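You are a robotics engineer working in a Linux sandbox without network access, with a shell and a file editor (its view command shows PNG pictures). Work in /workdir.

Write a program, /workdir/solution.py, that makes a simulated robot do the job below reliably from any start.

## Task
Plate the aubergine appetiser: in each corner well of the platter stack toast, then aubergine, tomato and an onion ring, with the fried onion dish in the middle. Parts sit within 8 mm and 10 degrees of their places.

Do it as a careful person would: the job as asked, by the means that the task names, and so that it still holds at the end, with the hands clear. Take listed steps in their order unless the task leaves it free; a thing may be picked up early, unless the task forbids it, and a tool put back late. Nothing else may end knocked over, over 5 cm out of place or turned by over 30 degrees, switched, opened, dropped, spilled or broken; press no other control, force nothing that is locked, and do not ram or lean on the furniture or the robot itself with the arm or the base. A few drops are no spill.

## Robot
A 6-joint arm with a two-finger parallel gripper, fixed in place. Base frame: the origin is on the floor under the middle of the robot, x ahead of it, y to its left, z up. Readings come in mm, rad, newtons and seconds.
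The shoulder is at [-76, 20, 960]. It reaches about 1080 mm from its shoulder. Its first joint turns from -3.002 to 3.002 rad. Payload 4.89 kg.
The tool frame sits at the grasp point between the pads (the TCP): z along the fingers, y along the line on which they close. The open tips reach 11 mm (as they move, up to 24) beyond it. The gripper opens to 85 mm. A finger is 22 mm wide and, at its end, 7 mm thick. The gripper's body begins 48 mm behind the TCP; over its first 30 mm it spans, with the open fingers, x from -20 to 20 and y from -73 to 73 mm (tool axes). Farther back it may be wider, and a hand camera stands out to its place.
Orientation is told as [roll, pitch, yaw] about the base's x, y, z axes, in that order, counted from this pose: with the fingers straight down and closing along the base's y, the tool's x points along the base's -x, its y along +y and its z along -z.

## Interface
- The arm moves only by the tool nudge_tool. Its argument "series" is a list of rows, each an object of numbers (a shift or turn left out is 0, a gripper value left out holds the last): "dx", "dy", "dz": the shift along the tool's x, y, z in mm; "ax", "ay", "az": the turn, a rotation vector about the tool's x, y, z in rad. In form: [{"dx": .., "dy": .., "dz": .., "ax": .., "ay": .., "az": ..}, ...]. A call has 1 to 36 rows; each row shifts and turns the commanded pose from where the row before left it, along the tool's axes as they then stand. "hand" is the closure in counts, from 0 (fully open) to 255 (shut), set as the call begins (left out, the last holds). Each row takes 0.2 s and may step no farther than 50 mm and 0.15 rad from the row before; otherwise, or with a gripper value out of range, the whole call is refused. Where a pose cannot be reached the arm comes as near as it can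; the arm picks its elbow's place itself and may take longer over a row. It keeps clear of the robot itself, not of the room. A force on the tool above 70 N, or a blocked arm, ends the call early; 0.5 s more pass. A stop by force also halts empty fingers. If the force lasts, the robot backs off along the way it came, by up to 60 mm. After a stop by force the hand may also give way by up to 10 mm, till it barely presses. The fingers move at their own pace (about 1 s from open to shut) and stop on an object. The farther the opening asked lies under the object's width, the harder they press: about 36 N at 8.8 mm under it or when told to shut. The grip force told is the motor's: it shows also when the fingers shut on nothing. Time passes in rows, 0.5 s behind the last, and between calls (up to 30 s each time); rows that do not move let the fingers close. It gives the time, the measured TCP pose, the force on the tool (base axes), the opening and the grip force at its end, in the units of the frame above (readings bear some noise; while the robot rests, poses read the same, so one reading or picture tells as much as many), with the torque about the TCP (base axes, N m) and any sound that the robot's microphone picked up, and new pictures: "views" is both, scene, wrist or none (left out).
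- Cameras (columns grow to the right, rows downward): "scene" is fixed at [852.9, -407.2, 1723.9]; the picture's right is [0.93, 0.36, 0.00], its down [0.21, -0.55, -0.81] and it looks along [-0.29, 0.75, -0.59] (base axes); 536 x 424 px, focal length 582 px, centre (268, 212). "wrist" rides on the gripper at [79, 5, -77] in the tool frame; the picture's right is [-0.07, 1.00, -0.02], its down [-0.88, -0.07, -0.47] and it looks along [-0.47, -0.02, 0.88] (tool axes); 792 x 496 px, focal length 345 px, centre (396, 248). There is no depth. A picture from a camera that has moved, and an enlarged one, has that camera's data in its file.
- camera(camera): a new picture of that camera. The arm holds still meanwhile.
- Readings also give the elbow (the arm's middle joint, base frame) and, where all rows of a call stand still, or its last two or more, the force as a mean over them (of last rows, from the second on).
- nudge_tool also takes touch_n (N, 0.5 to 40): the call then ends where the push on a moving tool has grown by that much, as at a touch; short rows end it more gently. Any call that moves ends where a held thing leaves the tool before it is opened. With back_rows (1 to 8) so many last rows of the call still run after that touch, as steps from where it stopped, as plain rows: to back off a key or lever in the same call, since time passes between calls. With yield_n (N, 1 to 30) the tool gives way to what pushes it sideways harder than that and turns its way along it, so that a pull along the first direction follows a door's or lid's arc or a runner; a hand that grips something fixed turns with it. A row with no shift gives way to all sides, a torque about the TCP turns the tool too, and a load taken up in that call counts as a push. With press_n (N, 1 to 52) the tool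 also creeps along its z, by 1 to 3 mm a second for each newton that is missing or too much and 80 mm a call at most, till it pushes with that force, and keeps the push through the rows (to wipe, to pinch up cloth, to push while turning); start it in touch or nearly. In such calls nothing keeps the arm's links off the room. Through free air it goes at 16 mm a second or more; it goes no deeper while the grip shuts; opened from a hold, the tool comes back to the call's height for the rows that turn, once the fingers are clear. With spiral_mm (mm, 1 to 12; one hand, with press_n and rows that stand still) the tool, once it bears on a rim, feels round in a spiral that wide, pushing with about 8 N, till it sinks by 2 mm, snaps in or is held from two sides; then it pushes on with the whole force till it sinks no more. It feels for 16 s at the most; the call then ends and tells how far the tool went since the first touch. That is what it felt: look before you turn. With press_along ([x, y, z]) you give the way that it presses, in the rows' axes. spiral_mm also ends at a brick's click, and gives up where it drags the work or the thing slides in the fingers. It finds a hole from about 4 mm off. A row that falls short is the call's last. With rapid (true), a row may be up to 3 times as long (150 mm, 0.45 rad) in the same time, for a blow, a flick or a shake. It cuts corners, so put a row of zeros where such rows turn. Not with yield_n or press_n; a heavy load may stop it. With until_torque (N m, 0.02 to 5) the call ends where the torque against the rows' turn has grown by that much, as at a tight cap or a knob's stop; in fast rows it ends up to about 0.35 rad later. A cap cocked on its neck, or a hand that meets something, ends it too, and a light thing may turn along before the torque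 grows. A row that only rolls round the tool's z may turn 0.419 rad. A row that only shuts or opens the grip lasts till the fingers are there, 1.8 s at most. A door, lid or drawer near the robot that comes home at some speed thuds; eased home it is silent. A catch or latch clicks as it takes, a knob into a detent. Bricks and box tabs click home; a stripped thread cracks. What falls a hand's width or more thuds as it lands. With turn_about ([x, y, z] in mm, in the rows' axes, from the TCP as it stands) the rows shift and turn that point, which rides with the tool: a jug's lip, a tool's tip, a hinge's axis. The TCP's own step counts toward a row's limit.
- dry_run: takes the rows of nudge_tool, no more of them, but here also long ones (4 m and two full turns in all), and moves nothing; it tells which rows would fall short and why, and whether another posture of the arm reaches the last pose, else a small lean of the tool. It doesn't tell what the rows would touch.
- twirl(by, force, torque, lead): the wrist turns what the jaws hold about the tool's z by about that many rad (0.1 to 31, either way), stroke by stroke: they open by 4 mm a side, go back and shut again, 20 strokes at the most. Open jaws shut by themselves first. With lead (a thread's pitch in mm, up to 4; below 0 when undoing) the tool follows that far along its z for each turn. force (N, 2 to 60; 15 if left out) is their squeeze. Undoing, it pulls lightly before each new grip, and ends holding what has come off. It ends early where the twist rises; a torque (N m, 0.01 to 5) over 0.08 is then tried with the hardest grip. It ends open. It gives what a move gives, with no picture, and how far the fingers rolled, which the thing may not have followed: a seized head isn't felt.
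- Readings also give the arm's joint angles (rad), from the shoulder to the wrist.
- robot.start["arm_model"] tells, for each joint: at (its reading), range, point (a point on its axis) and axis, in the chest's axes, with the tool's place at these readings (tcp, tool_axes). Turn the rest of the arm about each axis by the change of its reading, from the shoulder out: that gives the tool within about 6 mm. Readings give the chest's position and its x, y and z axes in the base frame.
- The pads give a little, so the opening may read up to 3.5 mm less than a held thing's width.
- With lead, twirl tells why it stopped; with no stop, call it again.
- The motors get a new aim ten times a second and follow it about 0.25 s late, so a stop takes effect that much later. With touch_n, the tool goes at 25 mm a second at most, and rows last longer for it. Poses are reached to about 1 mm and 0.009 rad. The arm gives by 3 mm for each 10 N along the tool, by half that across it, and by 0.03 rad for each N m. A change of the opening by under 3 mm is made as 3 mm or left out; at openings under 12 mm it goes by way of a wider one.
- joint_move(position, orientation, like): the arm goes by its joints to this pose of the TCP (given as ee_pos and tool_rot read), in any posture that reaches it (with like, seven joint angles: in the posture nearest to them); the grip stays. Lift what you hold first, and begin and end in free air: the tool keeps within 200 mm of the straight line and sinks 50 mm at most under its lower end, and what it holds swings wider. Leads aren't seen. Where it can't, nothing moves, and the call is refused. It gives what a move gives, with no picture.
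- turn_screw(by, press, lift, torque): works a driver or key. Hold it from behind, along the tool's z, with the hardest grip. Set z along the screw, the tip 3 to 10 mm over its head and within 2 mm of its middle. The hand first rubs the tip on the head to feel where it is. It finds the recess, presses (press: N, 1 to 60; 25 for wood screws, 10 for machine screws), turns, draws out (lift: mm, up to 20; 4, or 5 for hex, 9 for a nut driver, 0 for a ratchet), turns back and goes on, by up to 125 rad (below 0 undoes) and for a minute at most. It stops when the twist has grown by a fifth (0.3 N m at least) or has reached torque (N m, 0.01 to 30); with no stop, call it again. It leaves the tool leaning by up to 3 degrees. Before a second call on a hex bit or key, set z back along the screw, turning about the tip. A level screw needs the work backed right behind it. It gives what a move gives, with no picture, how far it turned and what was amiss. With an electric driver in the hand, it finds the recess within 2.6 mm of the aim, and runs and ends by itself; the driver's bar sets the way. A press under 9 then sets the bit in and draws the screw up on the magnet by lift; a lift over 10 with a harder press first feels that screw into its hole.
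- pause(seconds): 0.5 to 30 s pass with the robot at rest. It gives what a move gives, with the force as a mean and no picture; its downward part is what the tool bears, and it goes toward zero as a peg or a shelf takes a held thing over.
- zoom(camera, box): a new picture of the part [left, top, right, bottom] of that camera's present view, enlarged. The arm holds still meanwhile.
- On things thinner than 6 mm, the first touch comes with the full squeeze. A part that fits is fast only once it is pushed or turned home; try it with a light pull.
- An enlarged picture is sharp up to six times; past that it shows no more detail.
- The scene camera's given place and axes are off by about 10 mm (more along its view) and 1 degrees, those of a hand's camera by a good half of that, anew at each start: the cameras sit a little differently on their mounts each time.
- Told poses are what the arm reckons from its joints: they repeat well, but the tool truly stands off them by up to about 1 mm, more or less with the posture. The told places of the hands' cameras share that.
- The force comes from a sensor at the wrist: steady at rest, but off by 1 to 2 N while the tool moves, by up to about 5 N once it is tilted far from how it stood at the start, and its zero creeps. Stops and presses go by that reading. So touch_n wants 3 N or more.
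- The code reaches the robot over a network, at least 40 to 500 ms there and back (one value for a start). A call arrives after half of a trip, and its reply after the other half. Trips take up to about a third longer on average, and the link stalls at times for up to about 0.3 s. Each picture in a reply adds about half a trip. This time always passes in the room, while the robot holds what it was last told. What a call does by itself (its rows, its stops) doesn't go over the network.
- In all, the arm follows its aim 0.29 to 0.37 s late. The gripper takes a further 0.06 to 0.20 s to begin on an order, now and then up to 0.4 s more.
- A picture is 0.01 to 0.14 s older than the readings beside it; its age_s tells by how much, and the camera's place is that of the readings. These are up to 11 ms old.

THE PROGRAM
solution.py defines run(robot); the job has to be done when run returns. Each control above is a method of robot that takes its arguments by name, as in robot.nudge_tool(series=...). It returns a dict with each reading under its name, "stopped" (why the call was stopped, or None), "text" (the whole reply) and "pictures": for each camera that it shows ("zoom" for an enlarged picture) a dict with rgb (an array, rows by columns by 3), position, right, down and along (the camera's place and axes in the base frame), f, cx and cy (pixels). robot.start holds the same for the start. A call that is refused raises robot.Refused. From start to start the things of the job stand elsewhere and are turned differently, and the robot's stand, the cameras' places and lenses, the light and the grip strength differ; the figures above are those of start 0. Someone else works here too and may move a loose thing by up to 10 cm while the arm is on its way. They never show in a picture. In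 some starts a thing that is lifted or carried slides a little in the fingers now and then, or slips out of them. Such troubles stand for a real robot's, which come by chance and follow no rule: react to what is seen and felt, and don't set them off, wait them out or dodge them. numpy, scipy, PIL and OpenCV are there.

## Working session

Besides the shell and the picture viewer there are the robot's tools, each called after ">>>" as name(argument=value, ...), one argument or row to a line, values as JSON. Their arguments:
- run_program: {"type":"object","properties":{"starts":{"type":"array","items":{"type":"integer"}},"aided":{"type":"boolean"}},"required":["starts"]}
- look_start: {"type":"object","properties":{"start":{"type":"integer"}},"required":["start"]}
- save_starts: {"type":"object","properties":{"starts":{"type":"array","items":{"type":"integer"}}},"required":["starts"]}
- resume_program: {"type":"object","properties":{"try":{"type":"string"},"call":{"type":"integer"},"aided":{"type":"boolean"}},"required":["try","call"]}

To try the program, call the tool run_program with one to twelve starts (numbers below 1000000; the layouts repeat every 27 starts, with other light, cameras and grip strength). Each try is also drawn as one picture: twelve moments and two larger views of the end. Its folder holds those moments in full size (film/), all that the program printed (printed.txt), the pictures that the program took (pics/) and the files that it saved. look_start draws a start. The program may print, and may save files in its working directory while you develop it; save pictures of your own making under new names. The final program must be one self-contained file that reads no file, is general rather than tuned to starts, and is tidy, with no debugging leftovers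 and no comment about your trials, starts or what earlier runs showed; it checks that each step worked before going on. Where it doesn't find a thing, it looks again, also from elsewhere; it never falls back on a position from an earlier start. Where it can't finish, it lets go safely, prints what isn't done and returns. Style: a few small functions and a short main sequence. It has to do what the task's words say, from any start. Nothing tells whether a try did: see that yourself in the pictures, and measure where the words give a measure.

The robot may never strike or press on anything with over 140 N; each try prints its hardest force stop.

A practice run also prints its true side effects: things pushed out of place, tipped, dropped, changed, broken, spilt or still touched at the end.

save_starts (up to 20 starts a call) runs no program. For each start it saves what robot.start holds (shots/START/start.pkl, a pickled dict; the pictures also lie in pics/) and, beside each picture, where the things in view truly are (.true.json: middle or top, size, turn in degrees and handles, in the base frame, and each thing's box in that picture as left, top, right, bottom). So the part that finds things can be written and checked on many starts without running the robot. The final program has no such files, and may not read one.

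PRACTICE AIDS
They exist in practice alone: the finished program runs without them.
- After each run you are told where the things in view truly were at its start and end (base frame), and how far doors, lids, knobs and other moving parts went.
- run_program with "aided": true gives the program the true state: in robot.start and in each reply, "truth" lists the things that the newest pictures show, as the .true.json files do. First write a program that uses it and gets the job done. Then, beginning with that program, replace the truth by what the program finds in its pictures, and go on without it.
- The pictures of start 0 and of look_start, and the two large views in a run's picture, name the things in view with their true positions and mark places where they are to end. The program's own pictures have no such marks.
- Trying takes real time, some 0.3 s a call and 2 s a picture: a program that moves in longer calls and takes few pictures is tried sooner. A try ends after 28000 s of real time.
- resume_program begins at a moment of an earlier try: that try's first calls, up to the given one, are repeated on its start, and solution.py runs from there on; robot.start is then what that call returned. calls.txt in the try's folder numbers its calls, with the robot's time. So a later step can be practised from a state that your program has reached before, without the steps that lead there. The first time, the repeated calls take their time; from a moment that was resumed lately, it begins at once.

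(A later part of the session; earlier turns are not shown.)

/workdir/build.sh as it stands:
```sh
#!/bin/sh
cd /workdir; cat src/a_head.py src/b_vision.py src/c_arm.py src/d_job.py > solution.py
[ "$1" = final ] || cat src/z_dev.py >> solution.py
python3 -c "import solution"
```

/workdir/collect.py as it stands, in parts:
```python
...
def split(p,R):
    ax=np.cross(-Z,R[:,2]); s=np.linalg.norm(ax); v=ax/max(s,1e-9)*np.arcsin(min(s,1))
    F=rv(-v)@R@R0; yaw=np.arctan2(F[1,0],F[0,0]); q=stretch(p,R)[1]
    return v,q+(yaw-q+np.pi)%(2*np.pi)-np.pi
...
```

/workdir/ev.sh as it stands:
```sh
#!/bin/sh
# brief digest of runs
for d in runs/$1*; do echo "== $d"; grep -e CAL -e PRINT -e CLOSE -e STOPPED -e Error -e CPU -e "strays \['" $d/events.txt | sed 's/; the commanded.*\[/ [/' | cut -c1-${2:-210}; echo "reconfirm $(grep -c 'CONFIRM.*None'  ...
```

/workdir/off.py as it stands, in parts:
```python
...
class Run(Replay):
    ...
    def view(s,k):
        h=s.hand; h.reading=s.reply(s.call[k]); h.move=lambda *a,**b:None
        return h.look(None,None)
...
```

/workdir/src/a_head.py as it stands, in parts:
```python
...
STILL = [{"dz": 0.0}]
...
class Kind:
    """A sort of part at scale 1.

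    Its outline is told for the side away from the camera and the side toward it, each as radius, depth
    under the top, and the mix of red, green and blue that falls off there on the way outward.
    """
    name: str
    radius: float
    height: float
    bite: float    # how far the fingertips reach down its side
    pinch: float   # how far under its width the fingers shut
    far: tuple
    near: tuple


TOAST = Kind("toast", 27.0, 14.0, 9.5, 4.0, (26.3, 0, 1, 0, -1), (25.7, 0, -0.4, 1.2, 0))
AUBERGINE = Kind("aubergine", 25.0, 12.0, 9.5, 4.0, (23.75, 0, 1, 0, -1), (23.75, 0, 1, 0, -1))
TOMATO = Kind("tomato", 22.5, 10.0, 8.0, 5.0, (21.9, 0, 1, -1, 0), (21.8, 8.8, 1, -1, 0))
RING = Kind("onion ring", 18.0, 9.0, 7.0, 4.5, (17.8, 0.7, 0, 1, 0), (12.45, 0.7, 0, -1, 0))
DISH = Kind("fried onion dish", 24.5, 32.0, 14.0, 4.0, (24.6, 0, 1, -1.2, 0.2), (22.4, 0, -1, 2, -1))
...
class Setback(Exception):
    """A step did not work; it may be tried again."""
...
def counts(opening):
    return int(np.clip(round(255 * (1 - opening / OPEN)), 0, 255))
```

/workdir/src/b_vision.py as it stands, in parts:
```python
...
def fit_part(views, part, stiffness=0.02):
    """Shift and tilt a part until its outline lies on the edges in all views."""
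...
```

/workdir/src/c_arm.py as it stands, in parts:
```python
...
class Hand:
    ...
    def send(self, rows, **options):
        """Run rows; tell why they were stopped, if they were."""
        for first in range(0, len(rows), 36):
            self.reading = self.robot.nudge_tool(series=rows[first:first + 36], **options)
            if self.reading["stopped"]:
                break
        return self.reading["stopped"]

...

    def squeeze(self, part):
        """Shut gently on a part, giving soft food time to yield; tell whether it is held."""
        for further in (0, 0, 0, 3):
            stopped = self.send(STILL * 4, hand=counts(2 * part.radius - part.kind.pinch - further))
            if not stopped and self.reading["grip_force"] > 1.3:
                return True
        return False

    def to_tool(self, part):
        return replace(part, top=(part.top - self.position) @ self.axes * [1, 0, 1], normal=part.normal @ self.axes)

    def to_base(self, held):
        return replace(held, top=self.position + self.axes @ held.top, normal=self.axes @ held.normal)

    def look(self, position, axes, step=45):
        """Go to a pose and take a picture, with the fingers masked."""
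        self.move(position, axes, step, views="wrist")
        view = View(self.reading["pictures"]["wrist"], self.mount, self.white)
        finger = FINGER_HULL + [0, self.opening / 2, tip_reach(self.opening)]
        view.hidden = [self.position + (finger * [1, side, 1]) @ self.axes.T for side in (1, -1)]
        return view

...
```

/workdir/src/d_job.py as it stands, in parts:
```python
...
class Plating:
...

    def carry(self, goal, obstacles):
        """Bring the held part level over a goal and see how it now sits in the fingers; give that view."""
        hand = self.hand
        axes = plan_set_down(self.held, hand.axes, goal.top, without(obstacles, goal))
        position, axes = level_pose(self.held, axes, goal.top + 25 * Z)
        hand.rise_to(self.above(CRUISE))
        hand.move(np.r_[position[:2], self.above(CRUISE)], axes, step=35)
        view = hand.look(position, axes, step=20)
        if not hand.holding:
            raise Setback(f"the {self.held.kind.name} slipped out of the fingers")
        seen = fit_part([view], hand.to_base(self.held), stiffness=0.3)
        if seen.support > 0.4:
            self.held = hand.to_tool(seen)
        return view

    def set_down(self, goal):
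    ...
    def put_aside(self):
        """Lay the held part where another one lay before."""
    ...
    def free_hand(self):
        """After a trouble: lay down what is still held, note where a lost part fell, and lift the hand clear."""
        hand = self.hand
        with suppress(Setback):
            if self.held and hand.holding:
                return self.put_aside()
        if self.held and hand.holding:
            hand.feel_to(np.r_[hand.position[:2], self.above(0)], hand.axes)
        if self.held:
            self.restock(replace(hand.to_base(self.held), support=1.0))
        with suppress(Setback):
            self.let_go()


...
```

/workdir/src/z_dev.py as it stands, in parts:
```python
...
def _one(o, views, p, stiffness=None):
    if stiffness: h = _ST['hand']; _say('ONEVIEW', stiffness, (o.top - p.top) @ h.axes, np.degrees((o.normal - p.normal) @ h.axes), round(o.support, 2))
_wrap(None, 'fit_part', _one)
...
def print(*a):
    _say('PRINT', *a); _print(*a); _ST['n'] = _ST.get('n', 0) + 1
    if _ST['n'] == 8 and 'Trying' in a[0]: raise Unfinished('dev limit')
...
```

>>> run_program(
  starts=[6,23,1,3],
  aided=true,
)

```text
start 6: the program ran to its end; ended at 1694 s after 930 calls; force stops 0; side effects: none; picture: runs/015_start6/film.png
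truly, at the start (base frame, mm): square platter middle [563.0, 429.0, 874.0], turned -55.0 degrees; toast round middle [517.0, 600.0, 882.0], turned 99.0 degrees; toast round middle [340.0, 737.0, 882.0], turned -146.0 degrees; toast round middle [448.0, 673.0, 882.0], turned 34.0 degrees; toast round middle [406.0, 546.0, 882.0], turned 44.0 degrees; aubergine slice middle [252.0, 714.0, 879.0], turned -41.0 degrees; aubergine slice middle [307.0, 637.0, 881.0], turned -146.0 degrees; aubergine slice middle [391.0, 626.0, 881.0], turned 31.0 degrees; aubergine slice middle [750.0, 295.0, 881.0], turned -1.0 degrees; tomato slice middle [684.0, 310.0, 880.0], turned 48.0 degrees; tomato slice middle [357.0, 846.0, 880.0], turned 50.0 degrees; tomato slice middle [765.0, 193.0, 880.0], turned 145.0 degrees; tomato slice middle [679.0, 98.0, 880.0], turned -17.0 degrees; onion ring middle [694.0, 192.0, 880.0], turned 80.0 degrees; onion ring middle [746.0, 42.0, 880.0], turned 82.0 degrees; onion ring middle [597.0, 220.0, 877.0], turned 58.0 degrees
truly, at the end (base frame, mm): square platter middle [563.0, 429.0, 874.0], turned -55.0 degrees; toast round middle [340.0, 737.0, 882.0], turned -146.0 degrees; aubergine slice middle [749.0, 296.0, 881.0], turned -1.0 degrees; tomato slice middle [684.0, 310.0, 880.0], turned 48.0 degrees; tomato slice middle [357.0, 846.0, 880.0], turned 46.0 degrees; tomato slice middle [764.0, 193.0, 880.0], turned 150.0 degrees; tomato slice middle [678.0, 99.0, 880.0], turned -17.0 degrees; onion ring middle [695.0, 192.0, 880.0], turned 78.0 degrees; onion ring middle [745.0, 41.0, 880.0], turned 85.0 degrees; onion ring middle [590.0, 216.0, 876.0], turned 51.0 degrees; onion ring middle [721.0, 125.0, 880.0], turned 123.0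 degrees; fried onion dish middle [816.0, 69.0, 892.0], turned -131.0 degrees; grey cutting mat middle [728.0, 179.0, 871.0], turned -62.0 degrees; onion bowl middle [918.0, 250.0, 901.0], turned -41.0 degrees; oil dish middle [968.0, 102.0, 887.0], turned -34.0 degrees; aubergine bowl middle [831.0, 424.0, 910.0], turned -8.0 degrees

start 23: the program ran to its end; ended at 1342 s after 854 calls; force stops 0; side effects: starter onion1 broken; picture: runs/015_start23/film.png
truly, at the start (base frame, mm): square platter middle [261.0, 698.0, 864.0], turned -36.0 degrees; toast round middle [-103.0, 931.0, 873.0], turned -19.0 degrees; toast round middle [16.0, 913.0, 873.0], turned 130.0 degrees; toast round middle [65.0, 867.0, 873.0], turned -22.0 degrees; toast round middle [145.0, 899.0, 873.0], turned -124.0 degrees; aubergine slice middle [-139.0, 826.0, 872.0], turned -121.0 degrees; aubergine slice middle [-31.0, 822.0, 872.0], turned 48.0 degrees; aubergine slice middle [33.0, 796.0, 872.0], turned -42.0 degrees; aubergine slice middle [103.0, 796.0, 872.0], turned -50.0 degrees; tomato slice middle [429.0, 481.0, 867.0], turned 135.0 degrees; tomato slice middle [476.0, 637.0, 871.0], turned 63.0 degrees; tomato slice middle [575.0, 552.0, 871.0], turned 156.0 degrees; tomato slice middle [606.0, 439.0, 871.0], turned 164.0 degrees; onion ring middle [371.0, 621.0, 871.0], turned 85.0 degrees; onion ring middle [463.0, 540.0, 871.0], turned 85.0 degrees; onion ring middle [506.0, 434.0, 869.0], turned -55.0 degrees
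truly, at the end (base frame, mm): square platter middle [261.0, 698.0, 864.0], turned -36.0 degrees; toast round middle [-103.0, 931.0, 873.0], turned -19.0 degrees; toast round middle [16.0, 913.0, 873.0], turned 130.0 degrees; toast round middle [65.0, 867.0, 873.0], turned -22.0 degrees; toast round middle [145.0, 899.0, 873.0], turned -124.0 degrees; aubergine slice middle [-139.0, 826.0, 872.0], turned -121.0 degrees; aubergine slice middle [-31.0, 822.0, 872.0], turned 48.0 degrees; aubergine slice middle [33.0, 796.0, 872.0], turned -42.0 degrees; aubergine slice middle [103.0, 796.0, 872.0], turned -50.0 degrees; tomato slice middle [428.0, 478.0, 863.0], turned 133.0 degrees; tomato slice middle [575.0, 555.0, 871.0], turned 156.0 degrees; tomato slice middle [606.0, 442.0, 871.0], turned 160.0 degrees; onion ring middle [371.0, 623.0, 871.0], turned 88.0 degrees; onion ring middle [503.0, 428.0, 867.0], turned -61.0 degrees; onion ring middle [525.0, 519.0, 871.0], turned -121.0 degrees; fried onion dish middle [589.0, 380.0, 873.0], turned -62.0 degrees

start 1: the program ran to its end; ended at 1781 s after 923 calls; force stops 0; side effects: none; picture: runs/015_start1/film.png
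truly, at the start (base frame, mm): square platter middle [366.0, 710.0, 870.0], turned -33.0 degrees; toast round middle [0.0, 937.0, 878.0], turned -150.0 degrees; toast round middle [753.0, 530.0, 878.0], turned -93.0 degrees; toast round middle [155.0, 790.0, 878.0], turned 139.0 degrees; toast round middle [249.0, 873.0, 878.0], turned -68.0 degrees; aubergine slice middle [-38.0, 871.0, 877.0], turned 96.0 degrees; aubergine slice middle [96.0, 905.0, 877.0], turned -32.0 degrees; aubergine slice middle [175.0, 876.0, 877.0], turned 2.0 degrees; aubergine slice middle [499.0, 593.0, 877.0], turned -85.0 degrees; tomato slice middle [221.0, 756.0, 876.0], turned 64.0 degrees; tomato slice middle [587.0, 622.0, 876.0], turned -111.0 degrees; tomato slice middle [686.0, 538.0, 876.0], turned 133.0 degrees; tomato slice middle [41.0, 826.0, 876.0], turned 29.0 degrees; onion ring middle [513.0, 673.0, 876.0], turned -8.0 degrees; onion ring middle [652.0, 456.0, 876.0], turned -152.0 degrees; onion ring middle [440.0, 545.0, 876.0], turned -25.0 degrees
truly, at the end (base frame, mm): square platter middle [366.0, 710.0, 870.0], turned -33.0 degrees; toast round middle [0.0, 937.0, 878.0], turned -150.0 degrees; toast round middle [753.0, 529.0, 878.0], turned -93.0 degrees; toast round middle [155.0, 790.0, 878.0], turned 139.0 degrees; toast round middle [249.0, 873.0, 878.0], turned -68.0 degrees; aubergine slice middle [-38.0, 871.0, 877.0], turned 96.0 degrees; aubergine slice middle [96.0, 905.0, 877.0], turned -32.0 degrees; aubergine slice middle [175.0, 876.0, 877.0], turned 2.0 degrees; tomato slice middle [221.0, 755.0, 876.0], turned 61.0 degrees; tomato slice middle [586.0, 622.0, 876.0], turned -111.0 degrees; tomato slice middle [685.0, 539.0, 876.0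], turned 134.0 degrees; tomato slice middle [41.0, 826.0, 876.0], turned 30.0 degrees; onion ring middle [513.0, 672.0, 876.0], turned -4.0 degrees; onion ring middle [651.0, 455.0, 876.0], turned -155.0 degrees; onion ring middle [613.0, 521.0, 876.0], turned 5.0 degrees; fried onion dish middle [700.0, 427.0, 888.0], turned 124.0 degrees

start 3: the program ran to its end; ended at 1156 s after 707 calls; force stops 0; side effects: none; picture: runs/015_start3/film.png
truly, at the start (base frame, mm): square platter middle [358.0, 743.0, 875.0], turned -30.0 degrees; toast round middle [16.0, 981.0, 883.0], turned -169.0 degrees; toast round middle [131.0, 936.0, 883.0], turned 92.0 degrees; toast round middle [626.0, 646.0, 883.0], turned 110.0 degrees; toast round middle [-12.0, 888.0, 883.0], turned 145.0 degrees; aubergine slice middle [245.0, 868.0, 882.0], turned 95.0 degrees; aubergine slice middle [54.0, 826.0, 882.0], turned -96.0 degrees; aubergine slice middle [212.0, 792.0, 882.0], turned 109.0 degrees; aubergine slice middle [179.0, 875.0, 882.0], turned 61.0 degrees; tomato slice middle [493.0, 636.0, 881.0], turned -179.0 degrees; tomato slice middle [558.0, 632.0, 881.0], turned 14.0 degrees; tomato slice middle [106.0, 801.0, 881.0], turned 128.0 degrees; tomato slice middle [442.0, 579.0, 878.0], turned -101.0 degrees; onion ring middle [650.0, 461.0, 872.0], turned -22.0 degrees; onion ring middle [778.0, 584.0, 880.0], turned 122.0 degrees; onion ring middle [570.0, 522.0, 880.0], turned -163.0 degrees
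truly, at the end (base frame, mm): square platter middle [358.0, 743.0, 875.0], turned -30.0 degrees; toast round middle [16.0, 981.0, 883.0], turned -169.0 degrees; toast round middle [131.0, 935.0, 883.0], turned 92.0 degrees; toast round middle [626.0, 645.0, 883.0], turned 110.0 degrees; toast round middle [-12.0, 888.0, 883.0], turned 145.0 degrees; aubergine slice middle [245.0, 868.0, 882.0], turned 95.0 degrees; aubergine slice middle [54.0, 826.0, 882.0], turned -96.0 degrees; aubergine slice middle [212.0, 792.0, 882.0], turned 109.0 degrees; aubergine slice middle [179.0, 875.0, 882.0], turned 61.0 degrees; tomato slice middle [494.0, 635.0, 881.0], turned 180.0 degrees; tomato slice middle [557.0, 630.0, 881.0], turned 14.0 degrees; tomato slice middle [106.0, 801.0, 881.0], turned 126.0 degrees; tomato slice middle [439.0, 578.0, 877.0], turned -100.0 degrees; onion ring middle [779.0, 584.0, 880.0], turned 123.0 degrees; onion ring middle [570.0, 521.0, 880.0], turned -160.0 degrees; onion ring middle [639.0, 497.0, 880.0], turned 1.0 degrees
```

```bash
cd /workdir && cat > expsum.py <<'E'
import sys,glob,numpy as np
for f in sorted(glob.glob(f'runs/{sys.argv[1]}*/exp.txt')):
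    print(f)
    for b in open(f).read().split('#')[1:]:
        h,*L=[l for l in b.split('\n') if l.strip()]; last=[l.split()[-1].rstrip('S').split('/') for l in L]; a=np.array(last,float)
        odd=[(i,l.strip()) for i,l in enumerate(L) if 'S' in l or a[i,1]>4 or a[i,0]<np.median(a[:,0])-1.6]
        print(' ',h,'n',len(L),'w',np.percentile(a[:,0],[0,50,100]),'F',np.percentile(a[:,1],[0,15,50,100]).round(1),'odd',len(odd),odd[:3])
E
python3 expsum.py 015
```

```text
runs/015_start1/exp.txt
   onion [652. 455. 880.] 37.2 0 n 15 w [-2.4 -1.3 -0.9] F [1.  1.2 1.5 2.4] odd 0 []
   onion [613. 520. 881.] 37.2 0 n 15 w [-2.4 -0.9  0.2] F [1.  1.  1.2 1.5] odd 0 []
   onion [513. 672. 880.] 37.2 0 n 15 w [-3.2 -2.1 -1.3] F [1.  1.  1.4 2.2] odd 0 []
   onion [440. 545. 880.] 37.2 0 n 7 w [-5.4 -2.4 -0.6] F [ 0.9  1.   1.5 21.3] odd 1 [(3, '-0.6/0.9 -0.6/0.4 -5.4/21.3')]
   tomat [587. 621. 881.] 46.5 1.7 n 36 w [-3.2 -1.4  2. ] F [0.  0.1 0.7 1.6] odd 9 [(5, '-1.4/0.1S'), (7, '-1.7/0.1S'), (8, '2.0/1.2S')]
   tomat [221. 756. 881.] 46.5 2.5 n 36 w [-4.  -2.1  4.6] F [0.  0.2 0.9 1.8] odd 15 [(1, '-2.1/0.1S'), (3, '-4.0/1.6'), (4, '-2.1/0.9S')]
   tomat [ 42. 826. 881.] 46.5 3.3 n 36 w [-9.9 -2.8  6.4] F [ 0.   0.3  0.8 15.2] odd 18 [(0, '-1.4/4.9S'), (3, '-2.8/1.1S'), (5, '-2.8/0.9S')]
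   tomat [686. 537. 881.] 46.5 4.2 n 36 w [-3.6 -3.4 -1.7] F [0.7 1.2 1.6 6. ] odd 6 [(1, '-3.6/1.4S'), (5, '-3.2/1.7S'), (6, '-1.7/6.0S')]
runs/015_start23/exp.txt
   onion [463. 541. 875.] 34.8 0 n 2 w [-4.1 -2.6 -1.1] F [0.1 0.3 0.6 1.2] odd 1 [(1, '-0.2/0.3 -2.1/0.1S -2.1/0.0 -2.8/0.1 -4.1/0.1 -4.1/0.1')]
   onion [371. 621. 875.] 34.8 0 n 15 w [-3.1 -1.5 -0.5] F [1.  1.1 1.4 5.3] odd 2 [(1, '-0.2/0.8 -2.1/5.3'), (13, '-0.8/0.4 -0.8/0.1 -2.8/4.7')]
   onion [505. 433. 873.] 34.8 0 n 15 w [-3.1 -2.1 -0.8] F [1.  1.1 1.2 1.9] odd 0 []
   onion [525. 518. 875.] 34.8 0 n 15 w [-2.8 -2.1 -0.5] F [1.  1.1 1.5 2.1] odd 0 []
   tomat [476. 638. 876.] 43.4 1.7 n 36 w [-3.1 -1.5 -1.2] F [0.  0.2 0.6 1.8] odd 5 [(0, '-1.2/0.0S'), (11, '-1.5/0.0S'), (28, '-1.5/0.0S')]
   tomat [575. 553. 876.] 43.4 2.5 n 36 w [-3.8 -2.2 -1.8] F [0.1 0.7 1.1 2.6] odd 3 [(12, '-2.2/0.6S'), (19, '-1.8/0.4S'), (35, '-1.8/0.1S')]
   tomat [428. 480. 871.] 43.4 3.3 n 36 w [-4.5 -3.1 -2.5] F [0.1 0.5 1.  2.1] odd 7 [(0, '-2.5/0.4S'), (1, '-3.1/0.1S'), (8, '-3.5/0.2S')]
   tomat [606. 441. 876.] 43.4 4.2 n 36 w [-4.5 -3.8  2.5] F [0.9 1.1 1.7 3.1] odd 6 [(8, '-3.5/1.9S'), (9, '-3.1/1.2S'), (16, '-3.5/0.9S')]
runs/015_start3/exp.txt
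   onion [569. 521. 885.] 38.9 0 n 9 w [-3.4 -2.6 -1.1] F [1.1 1.1 1.2 2.6] odd 0 []
   onion [638. 497. 886.] 38.9 0 n 7 w [-3.4 -2.2 -1.5] F [0.6 1.  1.  1.3] odd 0 []
   onion [777. 584. 885.] 38.9 0 n 1 w [-3.4 -3.4 -3.4] F [0.6 0.6 0.6 0.6] odd 1 [(0, '-0.7/0.1 -1.8/0.2 -1.8/0.0 -2.2/0.8 -1.1/0.0S -3.4/0.6S')]
   onion [649. 460. 877.] 38.9 0 n 1 w [-3.4 -3.4 -3.4] F [1.8 1.8 1.8 1.8] odd 0 []
   tomat [441. 579. 883.] 48.6 1.7 n 36 w [-1.8 -1.  -0.6] F [0.  0.1 0.4 1. ] odd 2 [(1, '-1.4/0.8S'), (26, '-1.0/0.1S')]
   tomat [106. 801. 886.] 48.6 2.5 n 36 w [-3.4 -2.6 -0.2] F [0.  0.2 1.  1.6] odd 14 [(3, '-2.6/0.9S'), (5, '-2.2/0.1S'), (6, '-2.2/0.4S')]
   tomat [493. 636. 886.] 48.6 3.3 n 36 w [-4.1 -3.4  1.7] F [0.4 0.8 1.4 2.4] odd 8 [(10, '-2.6/0.4S'), (13, '-2.6/0.9S'), (16, '-2.6/0.4S')]
   tomat [558. 631. 886.] 48.6 4.2 n 36 w [-5.3 -3.7  5.6] F [0.  0.7 1.7 5. ] odd 15 [(0, '-1.4/0.1S'), (5, '-3.4/0.4S'), (7, '-3.4/1.5S')]
runs/015_start6/exp.txt
   onion [693. 192. 885.] 37.1 0 n 15 w [-3.3 -2.1 -0.6] F [1.  1.  1.3 2.3] odd 0 []
   onion [595. 219. 882.] 37.1 0 n 11 w [-3.7 -2.1 -0.6] F [1.  1.2 1.3 1.5] odd 0 []
   onion [721. 124. 885.] 37.1 0 n 12 w [-4.  -1.8 -1.4] F [1.  1.1 1.4 1.9] odd 1 [(11, '-0.6/0.2 -1.4/0.0 -1.4/0.0 -2.5/0.1 -3.3/0.9 -4.0/1.9')]
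   onion [745.  42. 885.] 37.1 0 n 12 w [-3.7 -1.4 -1. ] F [1.  1.1 1.2 2.6] odd 3 [(6, '-1.0/0.0 -1.0/0.0 -2.1/0.1 -2.5/0.9 -3.3/2.0'), (9, '-0.6/0.1 -1.8/0.2 -1.8/0.1 -2.5/0.1 -3.7/2.0'), (11, '-0.6/0.0 -1.8/0.0 -1.8/0.0 -2.5/0.5 -3.3/0.8 -3.7/1.6')]
   tomat [679.  98. 886.] 46.4 1.7 n 36 w [-3.1 -1.6 -1.2] F [0.  0.1 0.5 1.9] odd 3 [(26, '-1.2/0.1S'), (27, '-1.6/0.1S'), (34, '-1.2/0.1S')]
   tomat [356. 845. 885.] 46.4 2.5 n 36 w [-3.8 -1.9  0. ] F [0.  0.4 0.8 1.6] odd 12 [(0, '-1.9/0.9S'), (2, '-1.9/0.6S'), (3, '-2.3/0.0S')]
   tomat [684. 309. 886.] 46.4 3.3 n 36 w [-5.  -3.1 -1.9] F [0.  0.4 0.9 2. ] odd 10 [(0, '-2.7/0.1S'), (1, '-2.7/0.0S'), (3, '-5.0/2.0')]
   tomat [765. 193. 886.] 46.4 4.2 n 36 w [-5.4  -3.65 -2.7 ] F [0.3 0.8 1.2 4.2] odd 8 [(1, '-3.5/1.1S'), (5, '-2.7/4.2S'), (8, '-3.8/0.8S')]
```

```bash
cd /workdir && cat > ed.py <<'E'
def sub(f,a,b):
    s=open(f).read(); assert s.count(a)==1,(f,a,s.count(a)); open(f,'w').write(s.replace(a,b))
def cut(f,a,b,new):
    s=open(f).read(); i=s.index(a); j=s.index(b,i+1); open(f,'w').write(s[:i]+new+s[j:])
A,B,C,D,V=['src/'+f for f in ('a_head.py','b_vision.py','c_arm.py','d_job.py','z_dev.py')]
E
python3 - <<'E'
from ed import *
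sub(A,'10.0, 8.0, 5.0,','10.0, 8.0, 4.2,'); sub(A,'9.0, 7.0, 4.5,','9.0, 7.0, 0.0,'); sub(A,'14.0, 9.5, 4.0','14.0, 9.5, 3.6'); sub(A,'12.0, 9.5, 4.0','12.0, 9.5, 3.6')
sub(A,'how far under its width the fingers shut','how far under its width the fingers shut at first')
cut(C,'    def squeeze','    def to_tool','''    def squeeze(self, part):
        """Shut on a part, one count farther each time until it is felt; tell whether it is held.

        The jaws make no small steps, so they back off in between. A ring would crack under a deeper grip.
        """
        first = counts(2 * part.radius - part.kind.pinch)
        for closure in range(first, first + 15):
            if self.send(STILL, hand=closure):
                self.send(STILL, hand=closure)
            if self.holding:
                return True
            self.send(STILL, hand=counts(2 * part.radius + 4))
        return False

''')
sub(D,'''        view = hand.look(position, axes, step=20)
        if not hand.holding:
            raise Setback(f"the {self.held.kind.name} slipped out of the fingers")
        seen = fit_part([view], hand.to_base(self.held), stiffness=0.3)
        if seen.support > 0.4:
            self.held = hand.to_tool(seen)
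        return view
''','''        view = hand.look(position, axes, step=20)
        if not self.still_held(view):
            raise Setback(f"the {self.held.kind.name} slipped out of the fingers")
        return view
''')
sub(D,'''    def carry(self''','''    def still_held(self, view):
        """Note how the part sits in the fingers now; tell whether it is seen or felt there."""
        seen = fit_part([view], self.hand.to_base(self.held), stiffness=0.3)
        if seen.support > 0.4:
            self.held = self.hand.to_tool(seen)
        return seen.support > 0.4 or self.hand.holding

    def carry(self''')
sub(D,'over a goal and see how it now sits in the fingers; give that view.','over a goal; give the view from there.')
sub(D,'''            if self.held and hand.holding:
                return self.put_aside()''','''            if self.held and self.still_held(hand.look(hand.position + 15 * Z, hand.axes, step=8)):
                return self.put_aside()''')
sub(V,"round(o.support, 2))","round(o.support, 2), 'F', h.reading['grip_force'])")
E
./build.sh; sed -n 2,16p runs/015_start1/exp.txt | tr '\n' '|'; echo; sed -n 34,48p runs/015_start1/exp.txt | awk '{printf $NF" "}'
```

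```text
-0.9/0.3 -0.9/0.4 -1.3/1.2 |0.2/0.5 -0.9/1.2 |-0.6/0.9 -0.9/1.8 |0.2/0.1 -1.3/0.1 -2.1/0.0 -2.1/0.0 -2.4/1.2 |-0.9/0.1 -0.9/0.0 -1.3/1.4 |-0.6/0.1 -1.7/0.1 -1.7/0.1 -2.1/1.0 |0.2/0.0 -0.9/0.7 -1.3/2.1 |-0.6/0.0 -0.9/0.9 -1.3/2.0 |0.2/0.1 -0.9/0.9 -1.3/2.1 |-0.6/0.2 -0.9/1.7 |-0.9/0.1 -0.9/0.0 -2.1/0.1 -2.4/1.5 |-0.6/0.0 -1.3/0.6 -1.7/1.6 |-0.9/0.1 -0.9/0.0 -1.7/0.1 -2.4/1.2 |-0.6/0.0 -1.3/0.6 -1.3/0.0 7.2/0.1 -2.1/2.4 |-0.6/0.5 -0.9/1.2 |
-1.7/1.2 -2.4/1.9 -1.3/1.0 -2.1/2.2 -2.1/1.0 -1.7/1.0 -1.7/1.4 -3.2/1.8 -2.8/2.1 -2.1/1.8 -2.8/1.1 -2.1/1.7 -2.4/2.1 -2.1/1.4 -1.7/1.0 
```

>>> run_program(
  starts=[1,3,4,5,6,7],
)

```text
start 1: the program ran to its end; ended at 1157 s after 417 calls; force stops 0; side effects: none; picture: runs/016_start1/film.png
truly, at the start (base frame, mm): square platter middle [366.0, 710.0, 870.0], turned -33.0 degrees; toast round middle [0.0, 937.0, 878.0], turned -150.0 degrees; toast round middle [753.0, 530.0, 878.0], turned -93.0 degrees; toast round middle [155.0, 790.0, 878.0], turned 139.0 degrees; toast round middle [249.0, 873.0, 878.0], turned -68.0 degrees; aubergine slice middle [-38.0, 871.0, 877.0], turned 96.0 degrees; aubergine slice middle [96.0, 905.0, 877.0], turned -32.0 degrees; aubergine slice middle [175.0, 876.0, 877.0], turned 2.0 degrees; aubergine slice middle [499.0, 593.0, 877.0], turned -85.0 degrees; tomato slice middle [221.0, 756.0, 876.0], turned 64.0 degrees; tomato slice middle [587.0, 622.0, 876.0], turned -111.0 degrees; tomato slice middle [686.0, 538.0, 876.0], turned 133.0 degrees; tomato slice middle [41.0, 826.0, 876.0], turned 29.0 degrees; onion ring middle [513.0, 673.0, 876.0], turned -8.0 degrees; onion ring middle [652.0, 456.0, 876.0], turned -152.0 degrees; onion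 ring middle [440.0, 545.0, 876.0], turned -25.0 degrees
truly, at the end (base frame, mm): square platter middle [366.0, 710.0, 870.0], turned -33.0 degrees; toast round middle [452.0, 728.0, 878.0], turned -104.0 degrees; toast round middle [384.0, 624.0, 878.0], turned -80.0 degrees; toast round middle [280.0, 692.0, 878.0], turned 161.0 degrees; toast round middle [348.0, 796.0, 878.0], turned -83.0 degrees; aubergine slice middle [452.0, 730.0, 891.0], turned 95.0 degrees; aubergine slice middle [384.0, 625.0, 891.0], turned -21.0 degrees; aubergine slice middle [279.0, 692.0, 891.0], turned 14.0 degrees; aubergine slice middle [348.0, 796.0, 891.0], turned -74.0 degrees; tomato slice middle [348.0, 795.0, 903.0], turned 109.0 degrees; tomato slice middle [280.0, 692.0, 903.0], turned -101.0 degrees; tomato slice middle [451.0, 728.0, 903.0], turned 144.0 degrees; tomato slice middle [384.0, 624.0, 903.0], turned 30.0 degrees; onion ring middle [348.0, 797.0, 913.0], turned -8.0 degrees; onion ring middle [451.0, 728.0, 913.0], turned -130.0 degrees; onion ring middle [280.0, 691.0, 913.0], turned -25.0 degrees
The appetiser is plated.

start 3: the program ran to its end; ended at 1035 s after 435 calls; force stops 0; side effects: none; picture: runs/016_start3/film.png
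truly, at the start (base frame, mm): square platter middle [358.0, 743.0, 875.0], turned -30.0 degrees; toast round middle [16.0, 981.0, 883.0], turned -169.0 degrees; toast round middle [131.0, 936.0, 883.0], turned 92.0 degrees; toast round middle [626.0, 646.0, 883.0], turned 110.0 degrees; toast round middle [-12.0, 888.0, 883.0], turned 145.0 degrees; aubergine slice middle [245.0, 868.0, 882.0], turned 95.0 degrees; aubergine slice middle [54.0, 826.0, 882.0], turned -96.0 degrees; aubergine slice middle [212.0, 792.0, 882.0], turned 109.0 degrees; aubergine slice middle [179.0, 875.0, 882.0], turned 61.0 degrees; tomato slice middle [493.0, 636.0, 881.0], turned -179.0 degrees; tomato slice middle [558.0, 632.0, 881.0], turned 14.0 degrees; tomato slice middle [106.0, 801.0, 881.0], turned 128.0 degrees; tomato slice middle [442.0, 579.0, 878.0], turned -101.0 degrees; onion ring middle [650.0, 461.0, 872.0], turned -22.0 degrees; onion ring middle [778.0, 584.0, 880.0], turned 122.0 degrees; onion ring middle [570.0, 522.0, 880.0], turned -163.0 degrees
truly, at the end (base frame, mm): square platter middle [358.0, 743.0, 875.0], turned -30.0 degrees; toast round middle [446.0, 766.0, 883.0], turned -131.0 degrees; toast round middle [270.0, 719.0, 883.0], turned 173.0 degrees; toast round middle [333.0, 830.0, 883.0], turned 144.0 degrees; toast round middle [381.0, 655.0, 883.0], turned 156.0 degrees; aubergine slice middle [269.0, 719.0, 897.0], turned 108.0 degrees; aubergine slice middle [446.0, 767.0, 897.0], turned -97.0 degrees; aubergine slice middle [333.0, 830.0, 897.0], turned 120.0 degrees; aubergine slice middle [380.0, 654.0, 897.0], turned 83.0 degrees; tomato slice middle [333.0, 831.0, 909.0], turned -168.0 degrees; tomato slice middle [380.0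, 654.0, 909.0], turned 25.0 degrees; tomato slice middle [446.0, 767.0, 909.0], turned 138.0 degrees; tomato slice middle [269.0, 718.0, 909.0], turned -55.0 degrees; onion ring middle [381.0, 655.0, 919.0], turned 1.0 degrees; onion ring middle [445.0, 766.0, 919.0], turned 134.0 degrees; onion ring middle [333.0, 830.0, 919.0], turned -162.0 degrees
Trying again: the toast has moved
The appetiser is plated.

start 4: the program ran to its end; ended at 1063 s after 459 calls; force stops 0; side effects: none; picture: runs/016_start4/film.png
truly, at the start (base frame, mm): square platter middle [489.0, 579.0, 865.0], turned -58.0 degrees; toast round middle [258.0, 951.0, 873.0], turned 108.0 degrees; toast round middle [299.0, 748.0, 873.0], turned -68.0 degrees; toast round middle [268.0, 693.0, 871.0], turned 13.0 degrees; toast round middle [331.0, 681.0, 873.0], turned -110.0 degrees; aubergine slice middle [549.0, 368.0, 872.0], turned -44.0 degrees; aubergine slice middle [786.0, 280.0, 872.0], turned -38.0 degrees; aubergine slice middle [320.0, 864.0, 872.0], turned 61.0 degrees; aubergine slice middle [395.0, 761.0, 872.0], turned 157.0 degrees; tomato slice middle [631.0, 459.0, 871.0], turned 137.0 degrees; tomato slice middle [728.0, 350.0, 871.0], turned 173.0 degrees; tomato slice middle [247.0, 805.0, 871.0], turned -128.0 degrees; tomato slice middle [634.0, 403.0, 871.0], turned -71.0 degrees; onion ring middle [540.0, 426.0, 871.0], turned 79.0 degrees; onion ring middle [194.0, 896.0, 871.0], turned -146.0 degrees; onion ring middle [631.0, 336.0, 871.0], turned -43.0 degrees
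truly, at the end (base frame, mm): square platter middle [489.0, 579.0, 865.0], turned -58.0 degrees; toast round middle [566.0, 560.0, 873.0], turned 166.0 degrees; toast round middle [470.0, 501.0, 873.0], turned -68.0 degrees; toast round middle [411.0, 597.0, 873.0], turned -85.0 degrees; toast round middle [505.0, 655.0, 873.0], turned -137.0 degrees; aubergine slice middle [411.0, 596.0, 885.0], turned -33.0 degrees; aubergine slice middle [565.0, 561.0, 885.0], turned -14.0 degrees; aubergine slice middle [471.0, 501.0, 885.0], turned 73.0 degrees; aubergine slice middle [506.0, 654.0, 885.0], turned 168.0 degrees; tomato slice middle [506.0, 657.0, 895.0], turned 148.0 degrees; tomato slice middle [566.0, 561.0, 895.0], turned -174.0 degrees; tomato slice middle [470.0, 502.0, 895.0], turned -127.0 degrees; tomato slice middle [412.0, 597.0, 895.0], turned -87.0 degrees; onion ring middle [506.0, 656.0, 904.0], turned 90.0 degrees; onion ring middle [565.0, 560.0, 904.0], turned -124.0 degrees; onion ring middle [412.0, 597.0, 904.0], turned -31.0 degrees
Trying again: a finger met something beside the tomato
The appetiser is plated.

start 5: the program ran to its end; ended at 1146 s after 440 calls; force stops 0; side effects: none; picture: runs/016_start5/film.png
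truly, at the start (base frame, mm): square platter middle [624.0, 516.0, 867.0], turned -63.0 degrees; toast round middle [409.0, 883.0, 875.0], turned 66.0 degrees; toast round middle [451.0, 829.0, 875.0], turned -72.0 degrees; toast round middle [488.0, 718.0, 875.0], turned -119.0 degrees; toast round middle [555.0, 705.0, 875.0], turned 33.0 degrees; aubergine slice middle [346.0, 806.0, 874.0], turned -40.0 degrees; aubergine slice middle [852.0, 131.0, 874.0], turned 36.0 degrees; aubergine slice middle [453.0, 668.0, 874.0], turned -61.0 degrees; aubergine slice middle [693.0, 345.0, 874.0], turned -174.0 degrees; tomato slice middle [514.0, 656.0, 873.0], turned -146.0 degrees; tomato slice middle [755.0, 307.0, 873.0], turned 100.0 degrees; tomato slice middle [785.0, 242.0, 873.0], turned 4.0 degrees; tomato slice middle [430.0, 737.0, 873.0], turned -161.0 degrees; onion ring middle [625.0, 287.0, 873.0], turned -177.0 degrees; onion ring middle [676.0, 268.0, 873.0], turned 173.0 degrees; onion ring middle [706.0, 215.0, 873.0], turned 136.0 degrees
truly, at the end (base frame, mm): square platter middle [624.0, 516.0, 867.0], turned -63.0 degrees; toast round middle [702.0, 490.0, 875.0], turned 124.0 degrees; toast round middle [598.0, 437.0, 875.0], turned -61.0 degrees; toast round middle [545.0, 542.0, 875.0], turned -147.0 degrees; toast round middle [650.0, 593.0, 875.0], turned 113.0 degrees; aubergine slice middle [598.0, 437.0, 887.0], turned -39.0 degrees; aubergine slice middle [703.0, 490.0, 887.0], turned 59.0 degrees; aubergine slice middle [546.0, 542.0, 887.0], turned -50.0 degrees; aubergine slice middle [650.0, 594.0, 887.0], turned -163.0 degrees; tomato slice middle [649.0, 594.0, 898.0], turned -146.0 degrees; tomato slice middle [545.0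, 541.0, 898.0], turned 111.0 degrees; tomato slice middle [703.0, 490.0, 898.0], turned 15.0 degrees; tomato slice middle [598.0, 438.0, 898.0], turned -150.0 degrees; onion ring middle [650.0, 593.0, 907.0], turned -165.0 degrees; onion ring middle [546.0, 541.0, 907.0], turned -141.0 degrees; onion ring middle [599.0, 438.0, 907.0], turned 137.0 degrees
The appetiser is plated.

start 6: the program ran to its end; ended at 1180 s after 434 calls; force stops 0; side effects: none; picture: runs/016_start6/film.png
truly, at the start (base frame, mm): square platter middle [563.0, 429.0, 874.0], turned -55.0 degrees; toast round middle [517.0, 600.0, 882.0], turned 99.0 degrees; toast round middle [340.0, 737.0, 882.0], turned -146.0 degrees; toast round middle [448.0, 673.0, 882.0], turned 34.0 degrees; toast round middle [406.0, 546.0, 882.0], turned 44.0 degrees; aubergine slice middle [252.0, 714.0, 879.0], turned -41.0 degrees; aubergine slice middle [307.0, 637.0, 881.0], turned -146.0 degrees; aubergine slice middle [391.0, 626.0, 881.0], turned 31.0 degrees; aubergine slice middle [750.0, 295.0, 881.0], turned -1.0 degrees; tomato slice middle [684.0, 310.0, 880.0], turned 48.0 degrees; tomato slice middle [357.0, 846.0, 880.0], turned 50.0 degrees; tomato slice middle [765.0, 193.0, 880.0], turned 145.0 degrees; tomato slice middle [679.0, 98.0, 880.0], turned -17.0 degrees; onion ring middle [694.0, 192.0, 880.0], turned 80.0 degrees; onion ring middle [746.0, 42.0, 880.0], turned 82.0 degrees; onion ring middle [597.0, 220.0, 877.0], turned 58.0 degrees
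truly, at the end (base frame, mm): square platter middle [563.0, 429.0, 874.0], turned -55.0 degrees; toast round middle [579.0, 515.0, 882.0], turned -54.0 degrees; toast round middle [648.0, 413.0, 882.0], turned -146.0 degrees; toast round middle [548.0, 344.0, 882.0], turned 18.0 degrees; toast round middle [477.0, 445.0, 882.0], turned -122.0 degrees; aubergine slice middle [649.0, 413.0, 895.0], turned -42.0 degrees; aubergine slice middle [547.0, 343.0, 895.0], turned -146.0 degrees; aubergine slice middle [478.0, 444.0, 895.0], turned 65.0 degrees; aubergine slice middle [579.0, 514.0, 895.0], turned -1.0 degrees; tomato slice middle [578.0, 515.0, 906.0], turned 83.0 degrees; tomato slice middle [648.0, 414.0, 906.0], turned 72.0 degrees; tomato slice middle [477.0, 445.0, 906.0], turned 169.0 degrees; tomato slice middle [547.0, 344.0, 906.0], turned -5.0 degrees; onion ring middle [477.0, 444.0, 916.0], turned 79.0 degrees; onion ring middle [648.0, 414.0, 916.0], turned 93.0 degrees; onion ring middle [578.0, 515.0, 916.0], turned 39.0 degrees
The appetiser is plated.

start 7: the program ran to its end; ended at 1158 s after 456 calls; force stops 0; side effects: none; picture: runs/016_start7/film.png
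truly, at the start (base frame, mm): square platter middle [682.0, 508.0, 858.0], turned -56.0 degrees; toast round middle [492.0, 905.0, 866.0], turned -78.0 degrees; toast round middle [561.0, 814.0, 866.0], turned 70.0 degrees; toast round middle [592.0, 724.0, 866.0], turned -102.0 degrees; toast round middle [644.0, 657.0, 866.0], turned -129.0 degrees; aubergine slice middle [791.0, 333.0, 865.0], turned -112.0 degrees; aubergine slice middle [408.0, 743.0, 862.0], turned 154.0 degrees; aubergine slice middle [497.0, 688.0, 865.0], turned 152.0 degrees; aubergine slice middle [537.0, 635.0, 865.0], turned -12.0 degrees; tomato slice middle [689.0, 348.0, 864.0], turned 127.0 degrees; tomato slice middle [399.0, 851.0, 864.0], turned 3.0 degrees; tomato slice middle [883.0, 268.0, 864.0], turned -136.0 degrees; tomato slice middle [878.0, 141.0, 864.0], turned 113.0 degrees; onion ring middle [716.0, 275.0, 861.0], turned -93.0 degrees; onion ring middle [789.0, 420.0, 864.0], turned 32.0 degrees; onion ring middle [783.0, 222.0, 864.0], turned -100.0 degrees
truly, at the end (base frame, mm): square platter middle [682.0, 508.0, 858.0], turned -56.0 degrees; toast round middle [766.0, 491.0, 866.0], turned -55.0 degrees; toast round middle [665.0, 425.0, 866.0], turned 81.0 degrees; toast round middle [599.0, 525.0, 866.0], turned -45.0 degrees; toast round middle [699.0, 591.0, 866.0], turned -95.0 degrees; aubergine slice middle [599.0, 524.0, 879.0], turned -101.0 degrees; aubergine slice middle [765.0, 492.0, 879.0], turned 154.0 degrees; aubergine slice middle [666.0, 425.0, 879.0], turned 152.0 degrees; aubergine slice middle [699.0, 591.0, 879.0], turned 0.0 degrees; tomato slice middle [699.0, 590.0, 890.0], turned 174.0 degrees; tomato slice middle [765.0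, 491.0, 890.0], turned -54.0 degrees; tomato slice middle [600.0, 526.0, 890.0], turned -175.0 degrees; tomato slice middle [665.0, 426.0, 890.0], turned 125.0 degrees; onion ring middle [599.0, 525.0, 899.0], turned -38.0 degrees; onion ring middle [699.0, 592.0, 899.0], turned 44.0 degrees; onion ring middle [665.0, 425.0, 899.0], turned -101.0 degrees
Trying again: stopped in row 12: the held thing left the tool; the commanded pose is now the measured one
The appetiser is plated.
```

```bash
cd /workdir && ./ev.sh 016
```

```text
== runs/016_start1
[9|p9] CAL [366.3 710.1 877.8] 56.9 1.033 [-1.8  1.   1.9] [ 0.1  0.1 -0.1] 0.17
[417|p160] PRINT The appetiser is plated.
[417|p160] CPU 164
reconfirm 2; surveys 17 
[417|p160] INSPECT [366.3 710. ] 17 strays [] oni:1.0/-1.2/0/1.00 oni:0.8/-1.0/0/1.00 oni:0.3/-1.4/1/0.98 fri:0.5/0.2/2/0.98 oni:0.7/-1.2/1/0.88
== runs/016_start3
[9|p9] CAL [357.  742.8 882.5] 59.9 1.079 [-2.8  2.2 10.1] [ 0.3 -0.5 -0.3] 0.28
[67|p40] PRINT Trying again: the toast has moved
[105|p58] STOPPED stopped in row 1: the held thing left the tool [0.7, 0.8, 1.7]
[278|p124] STOPPED stopped in row 1: the held thing left the tool [-0.1, -0.5, 0.0]
[435|p168] PRINT The appetiser is plated.
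[435|p168] CPU 185
reconfirm 1; surveys 17 
[435|p168] INSPECT [357.2 742.5] 17 strays [] oni:1.6/-0.6/0/0.99 oni:1.0/-0.2/0/0.99 oni:0.4/-0.9/0/0.95 fri:0.7/0.6/2/0.93 oni:1.1/-1.0/2/0.90
== runs/016_start4
[9|p9] CAL [488.6 578.4 871.8] 31.5 0.934 [-1.6  5.5  7.5] [-0.4  0.7  0.5] 0.22
[224|p100] STOPPED stopped in row 8: the force on the tool changed by as much as was asked [-0.8, 0.1, 1.1]
[224|p100] PRINT Trying again: a finger met something beside the tomato
[298|p131] CLOSE [470.4 501.4 899.8] far ['tomat [470.5 500.3 900.9] t15 s0.96'] near ['tomat [470.1 501.7 899.5] t2 s1.00']
[328|p142] CLOSE [470.2 501.3 899.8] far ['tomat [470.2 500.2 900.2] t13 s1.00'] near ['tomat [470.2 501.4 899.7] t1 s1.00']
[366|p153] CLOSE [470.5 501.5 899.8] far ['tomat [470.2 500.6 900.7] t10 s0.96'] near ['tomat [470.2 501.4 900.1] t2 s0.99']
[459|p179] PRINT The appetiser is plated.
[459|p179] CPU 176
reconfirm 3; surveys 17 
[459|p179] INSPECT [488.8 578.3] 17 strays [] oni:0.2/-0.3/1/0.99 oni:0.4/-0.7/0/0.99 oni:0.6/-0.9/1/0.98 oni:0.3/0.0/1/0.96 fri:0.6/0.7/2/0.91
== runs/016_start5
[9|p9] CAL [624.  516.2 874.1] 27.2 0.972 [-1.   2.6 20.3] [ 0.4 -0.2 -0.5] 0.21
[269|p116] STOPPED stopped in row 1: the held thing left the tool [0.0, -0.7, 0.9]
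[440|p162] PRINT The appetiser is plated.
[440|p162] CPU 163
reconfirm 3; surveys 17 
[440|p162] INSPECT [623.9 516.1] 17 strays [] oni:0.8/-0.1/1/0.99 oni:0.8/0.0/2/0.95 fri:0.6/1.2/2/0.95 oni:1.4/-0.6/2/0.92 oni:1.1/-0.5/0/0.92
== runs/016_start6
[9|p9] CAL [562.7 428.5 881.2] 34.6 1.032 [-0.5  0.4 10.7] [-0.2  0.4 -0.1] 0.19
[93|p50] STOPPED stopped in row 1: the held thing left the tool [-0.3, 0.2, 0.2]
[434|p169] PRINT The appetiser is plated.
[434|p169] CPU 171
reconfirm 5; surveys 17 
[434|p169] INSPECT [562.8 428.8] 17 strays [] oni:0.4/0.7/2/1.00 oni:0.6/-0.2/2/0.97 oni:0.8/-0.2/1/0.92 fri:1.3/2.1/1/0.92 oni:0.6/1.1/2/0.85
== runs/016_start7
[9|p9] CAL [683.  508.3 865.3] 33.4 0.999 [ 3.1  2.9 -8.1] [ 0.3  0.4 -0.3] 0.18
[263|p112] STOPPED stopped in row 12: the held thing left the tool [-0.3, -0.4, -0.5]
[263|p112] PRINT Trying again: stopped in row 12: the held thing left the tool; the commanded pose is now the measured one
[456|p184] PRINT The appetiser is plated.
[456|p184] CPU 216
reconfirm 0; surveys 17 1 
[456|p184] INSPECT [682.9 508.3] 17 strays [] oni:0.6/-1.2/0/1.00 oni:0.6/-0.3/1/1.00 oni:0.8/-0.9/1/1.00 fri:0.9/0.9/3/0.94 oni:0.4/-1.2/1/0.89
```

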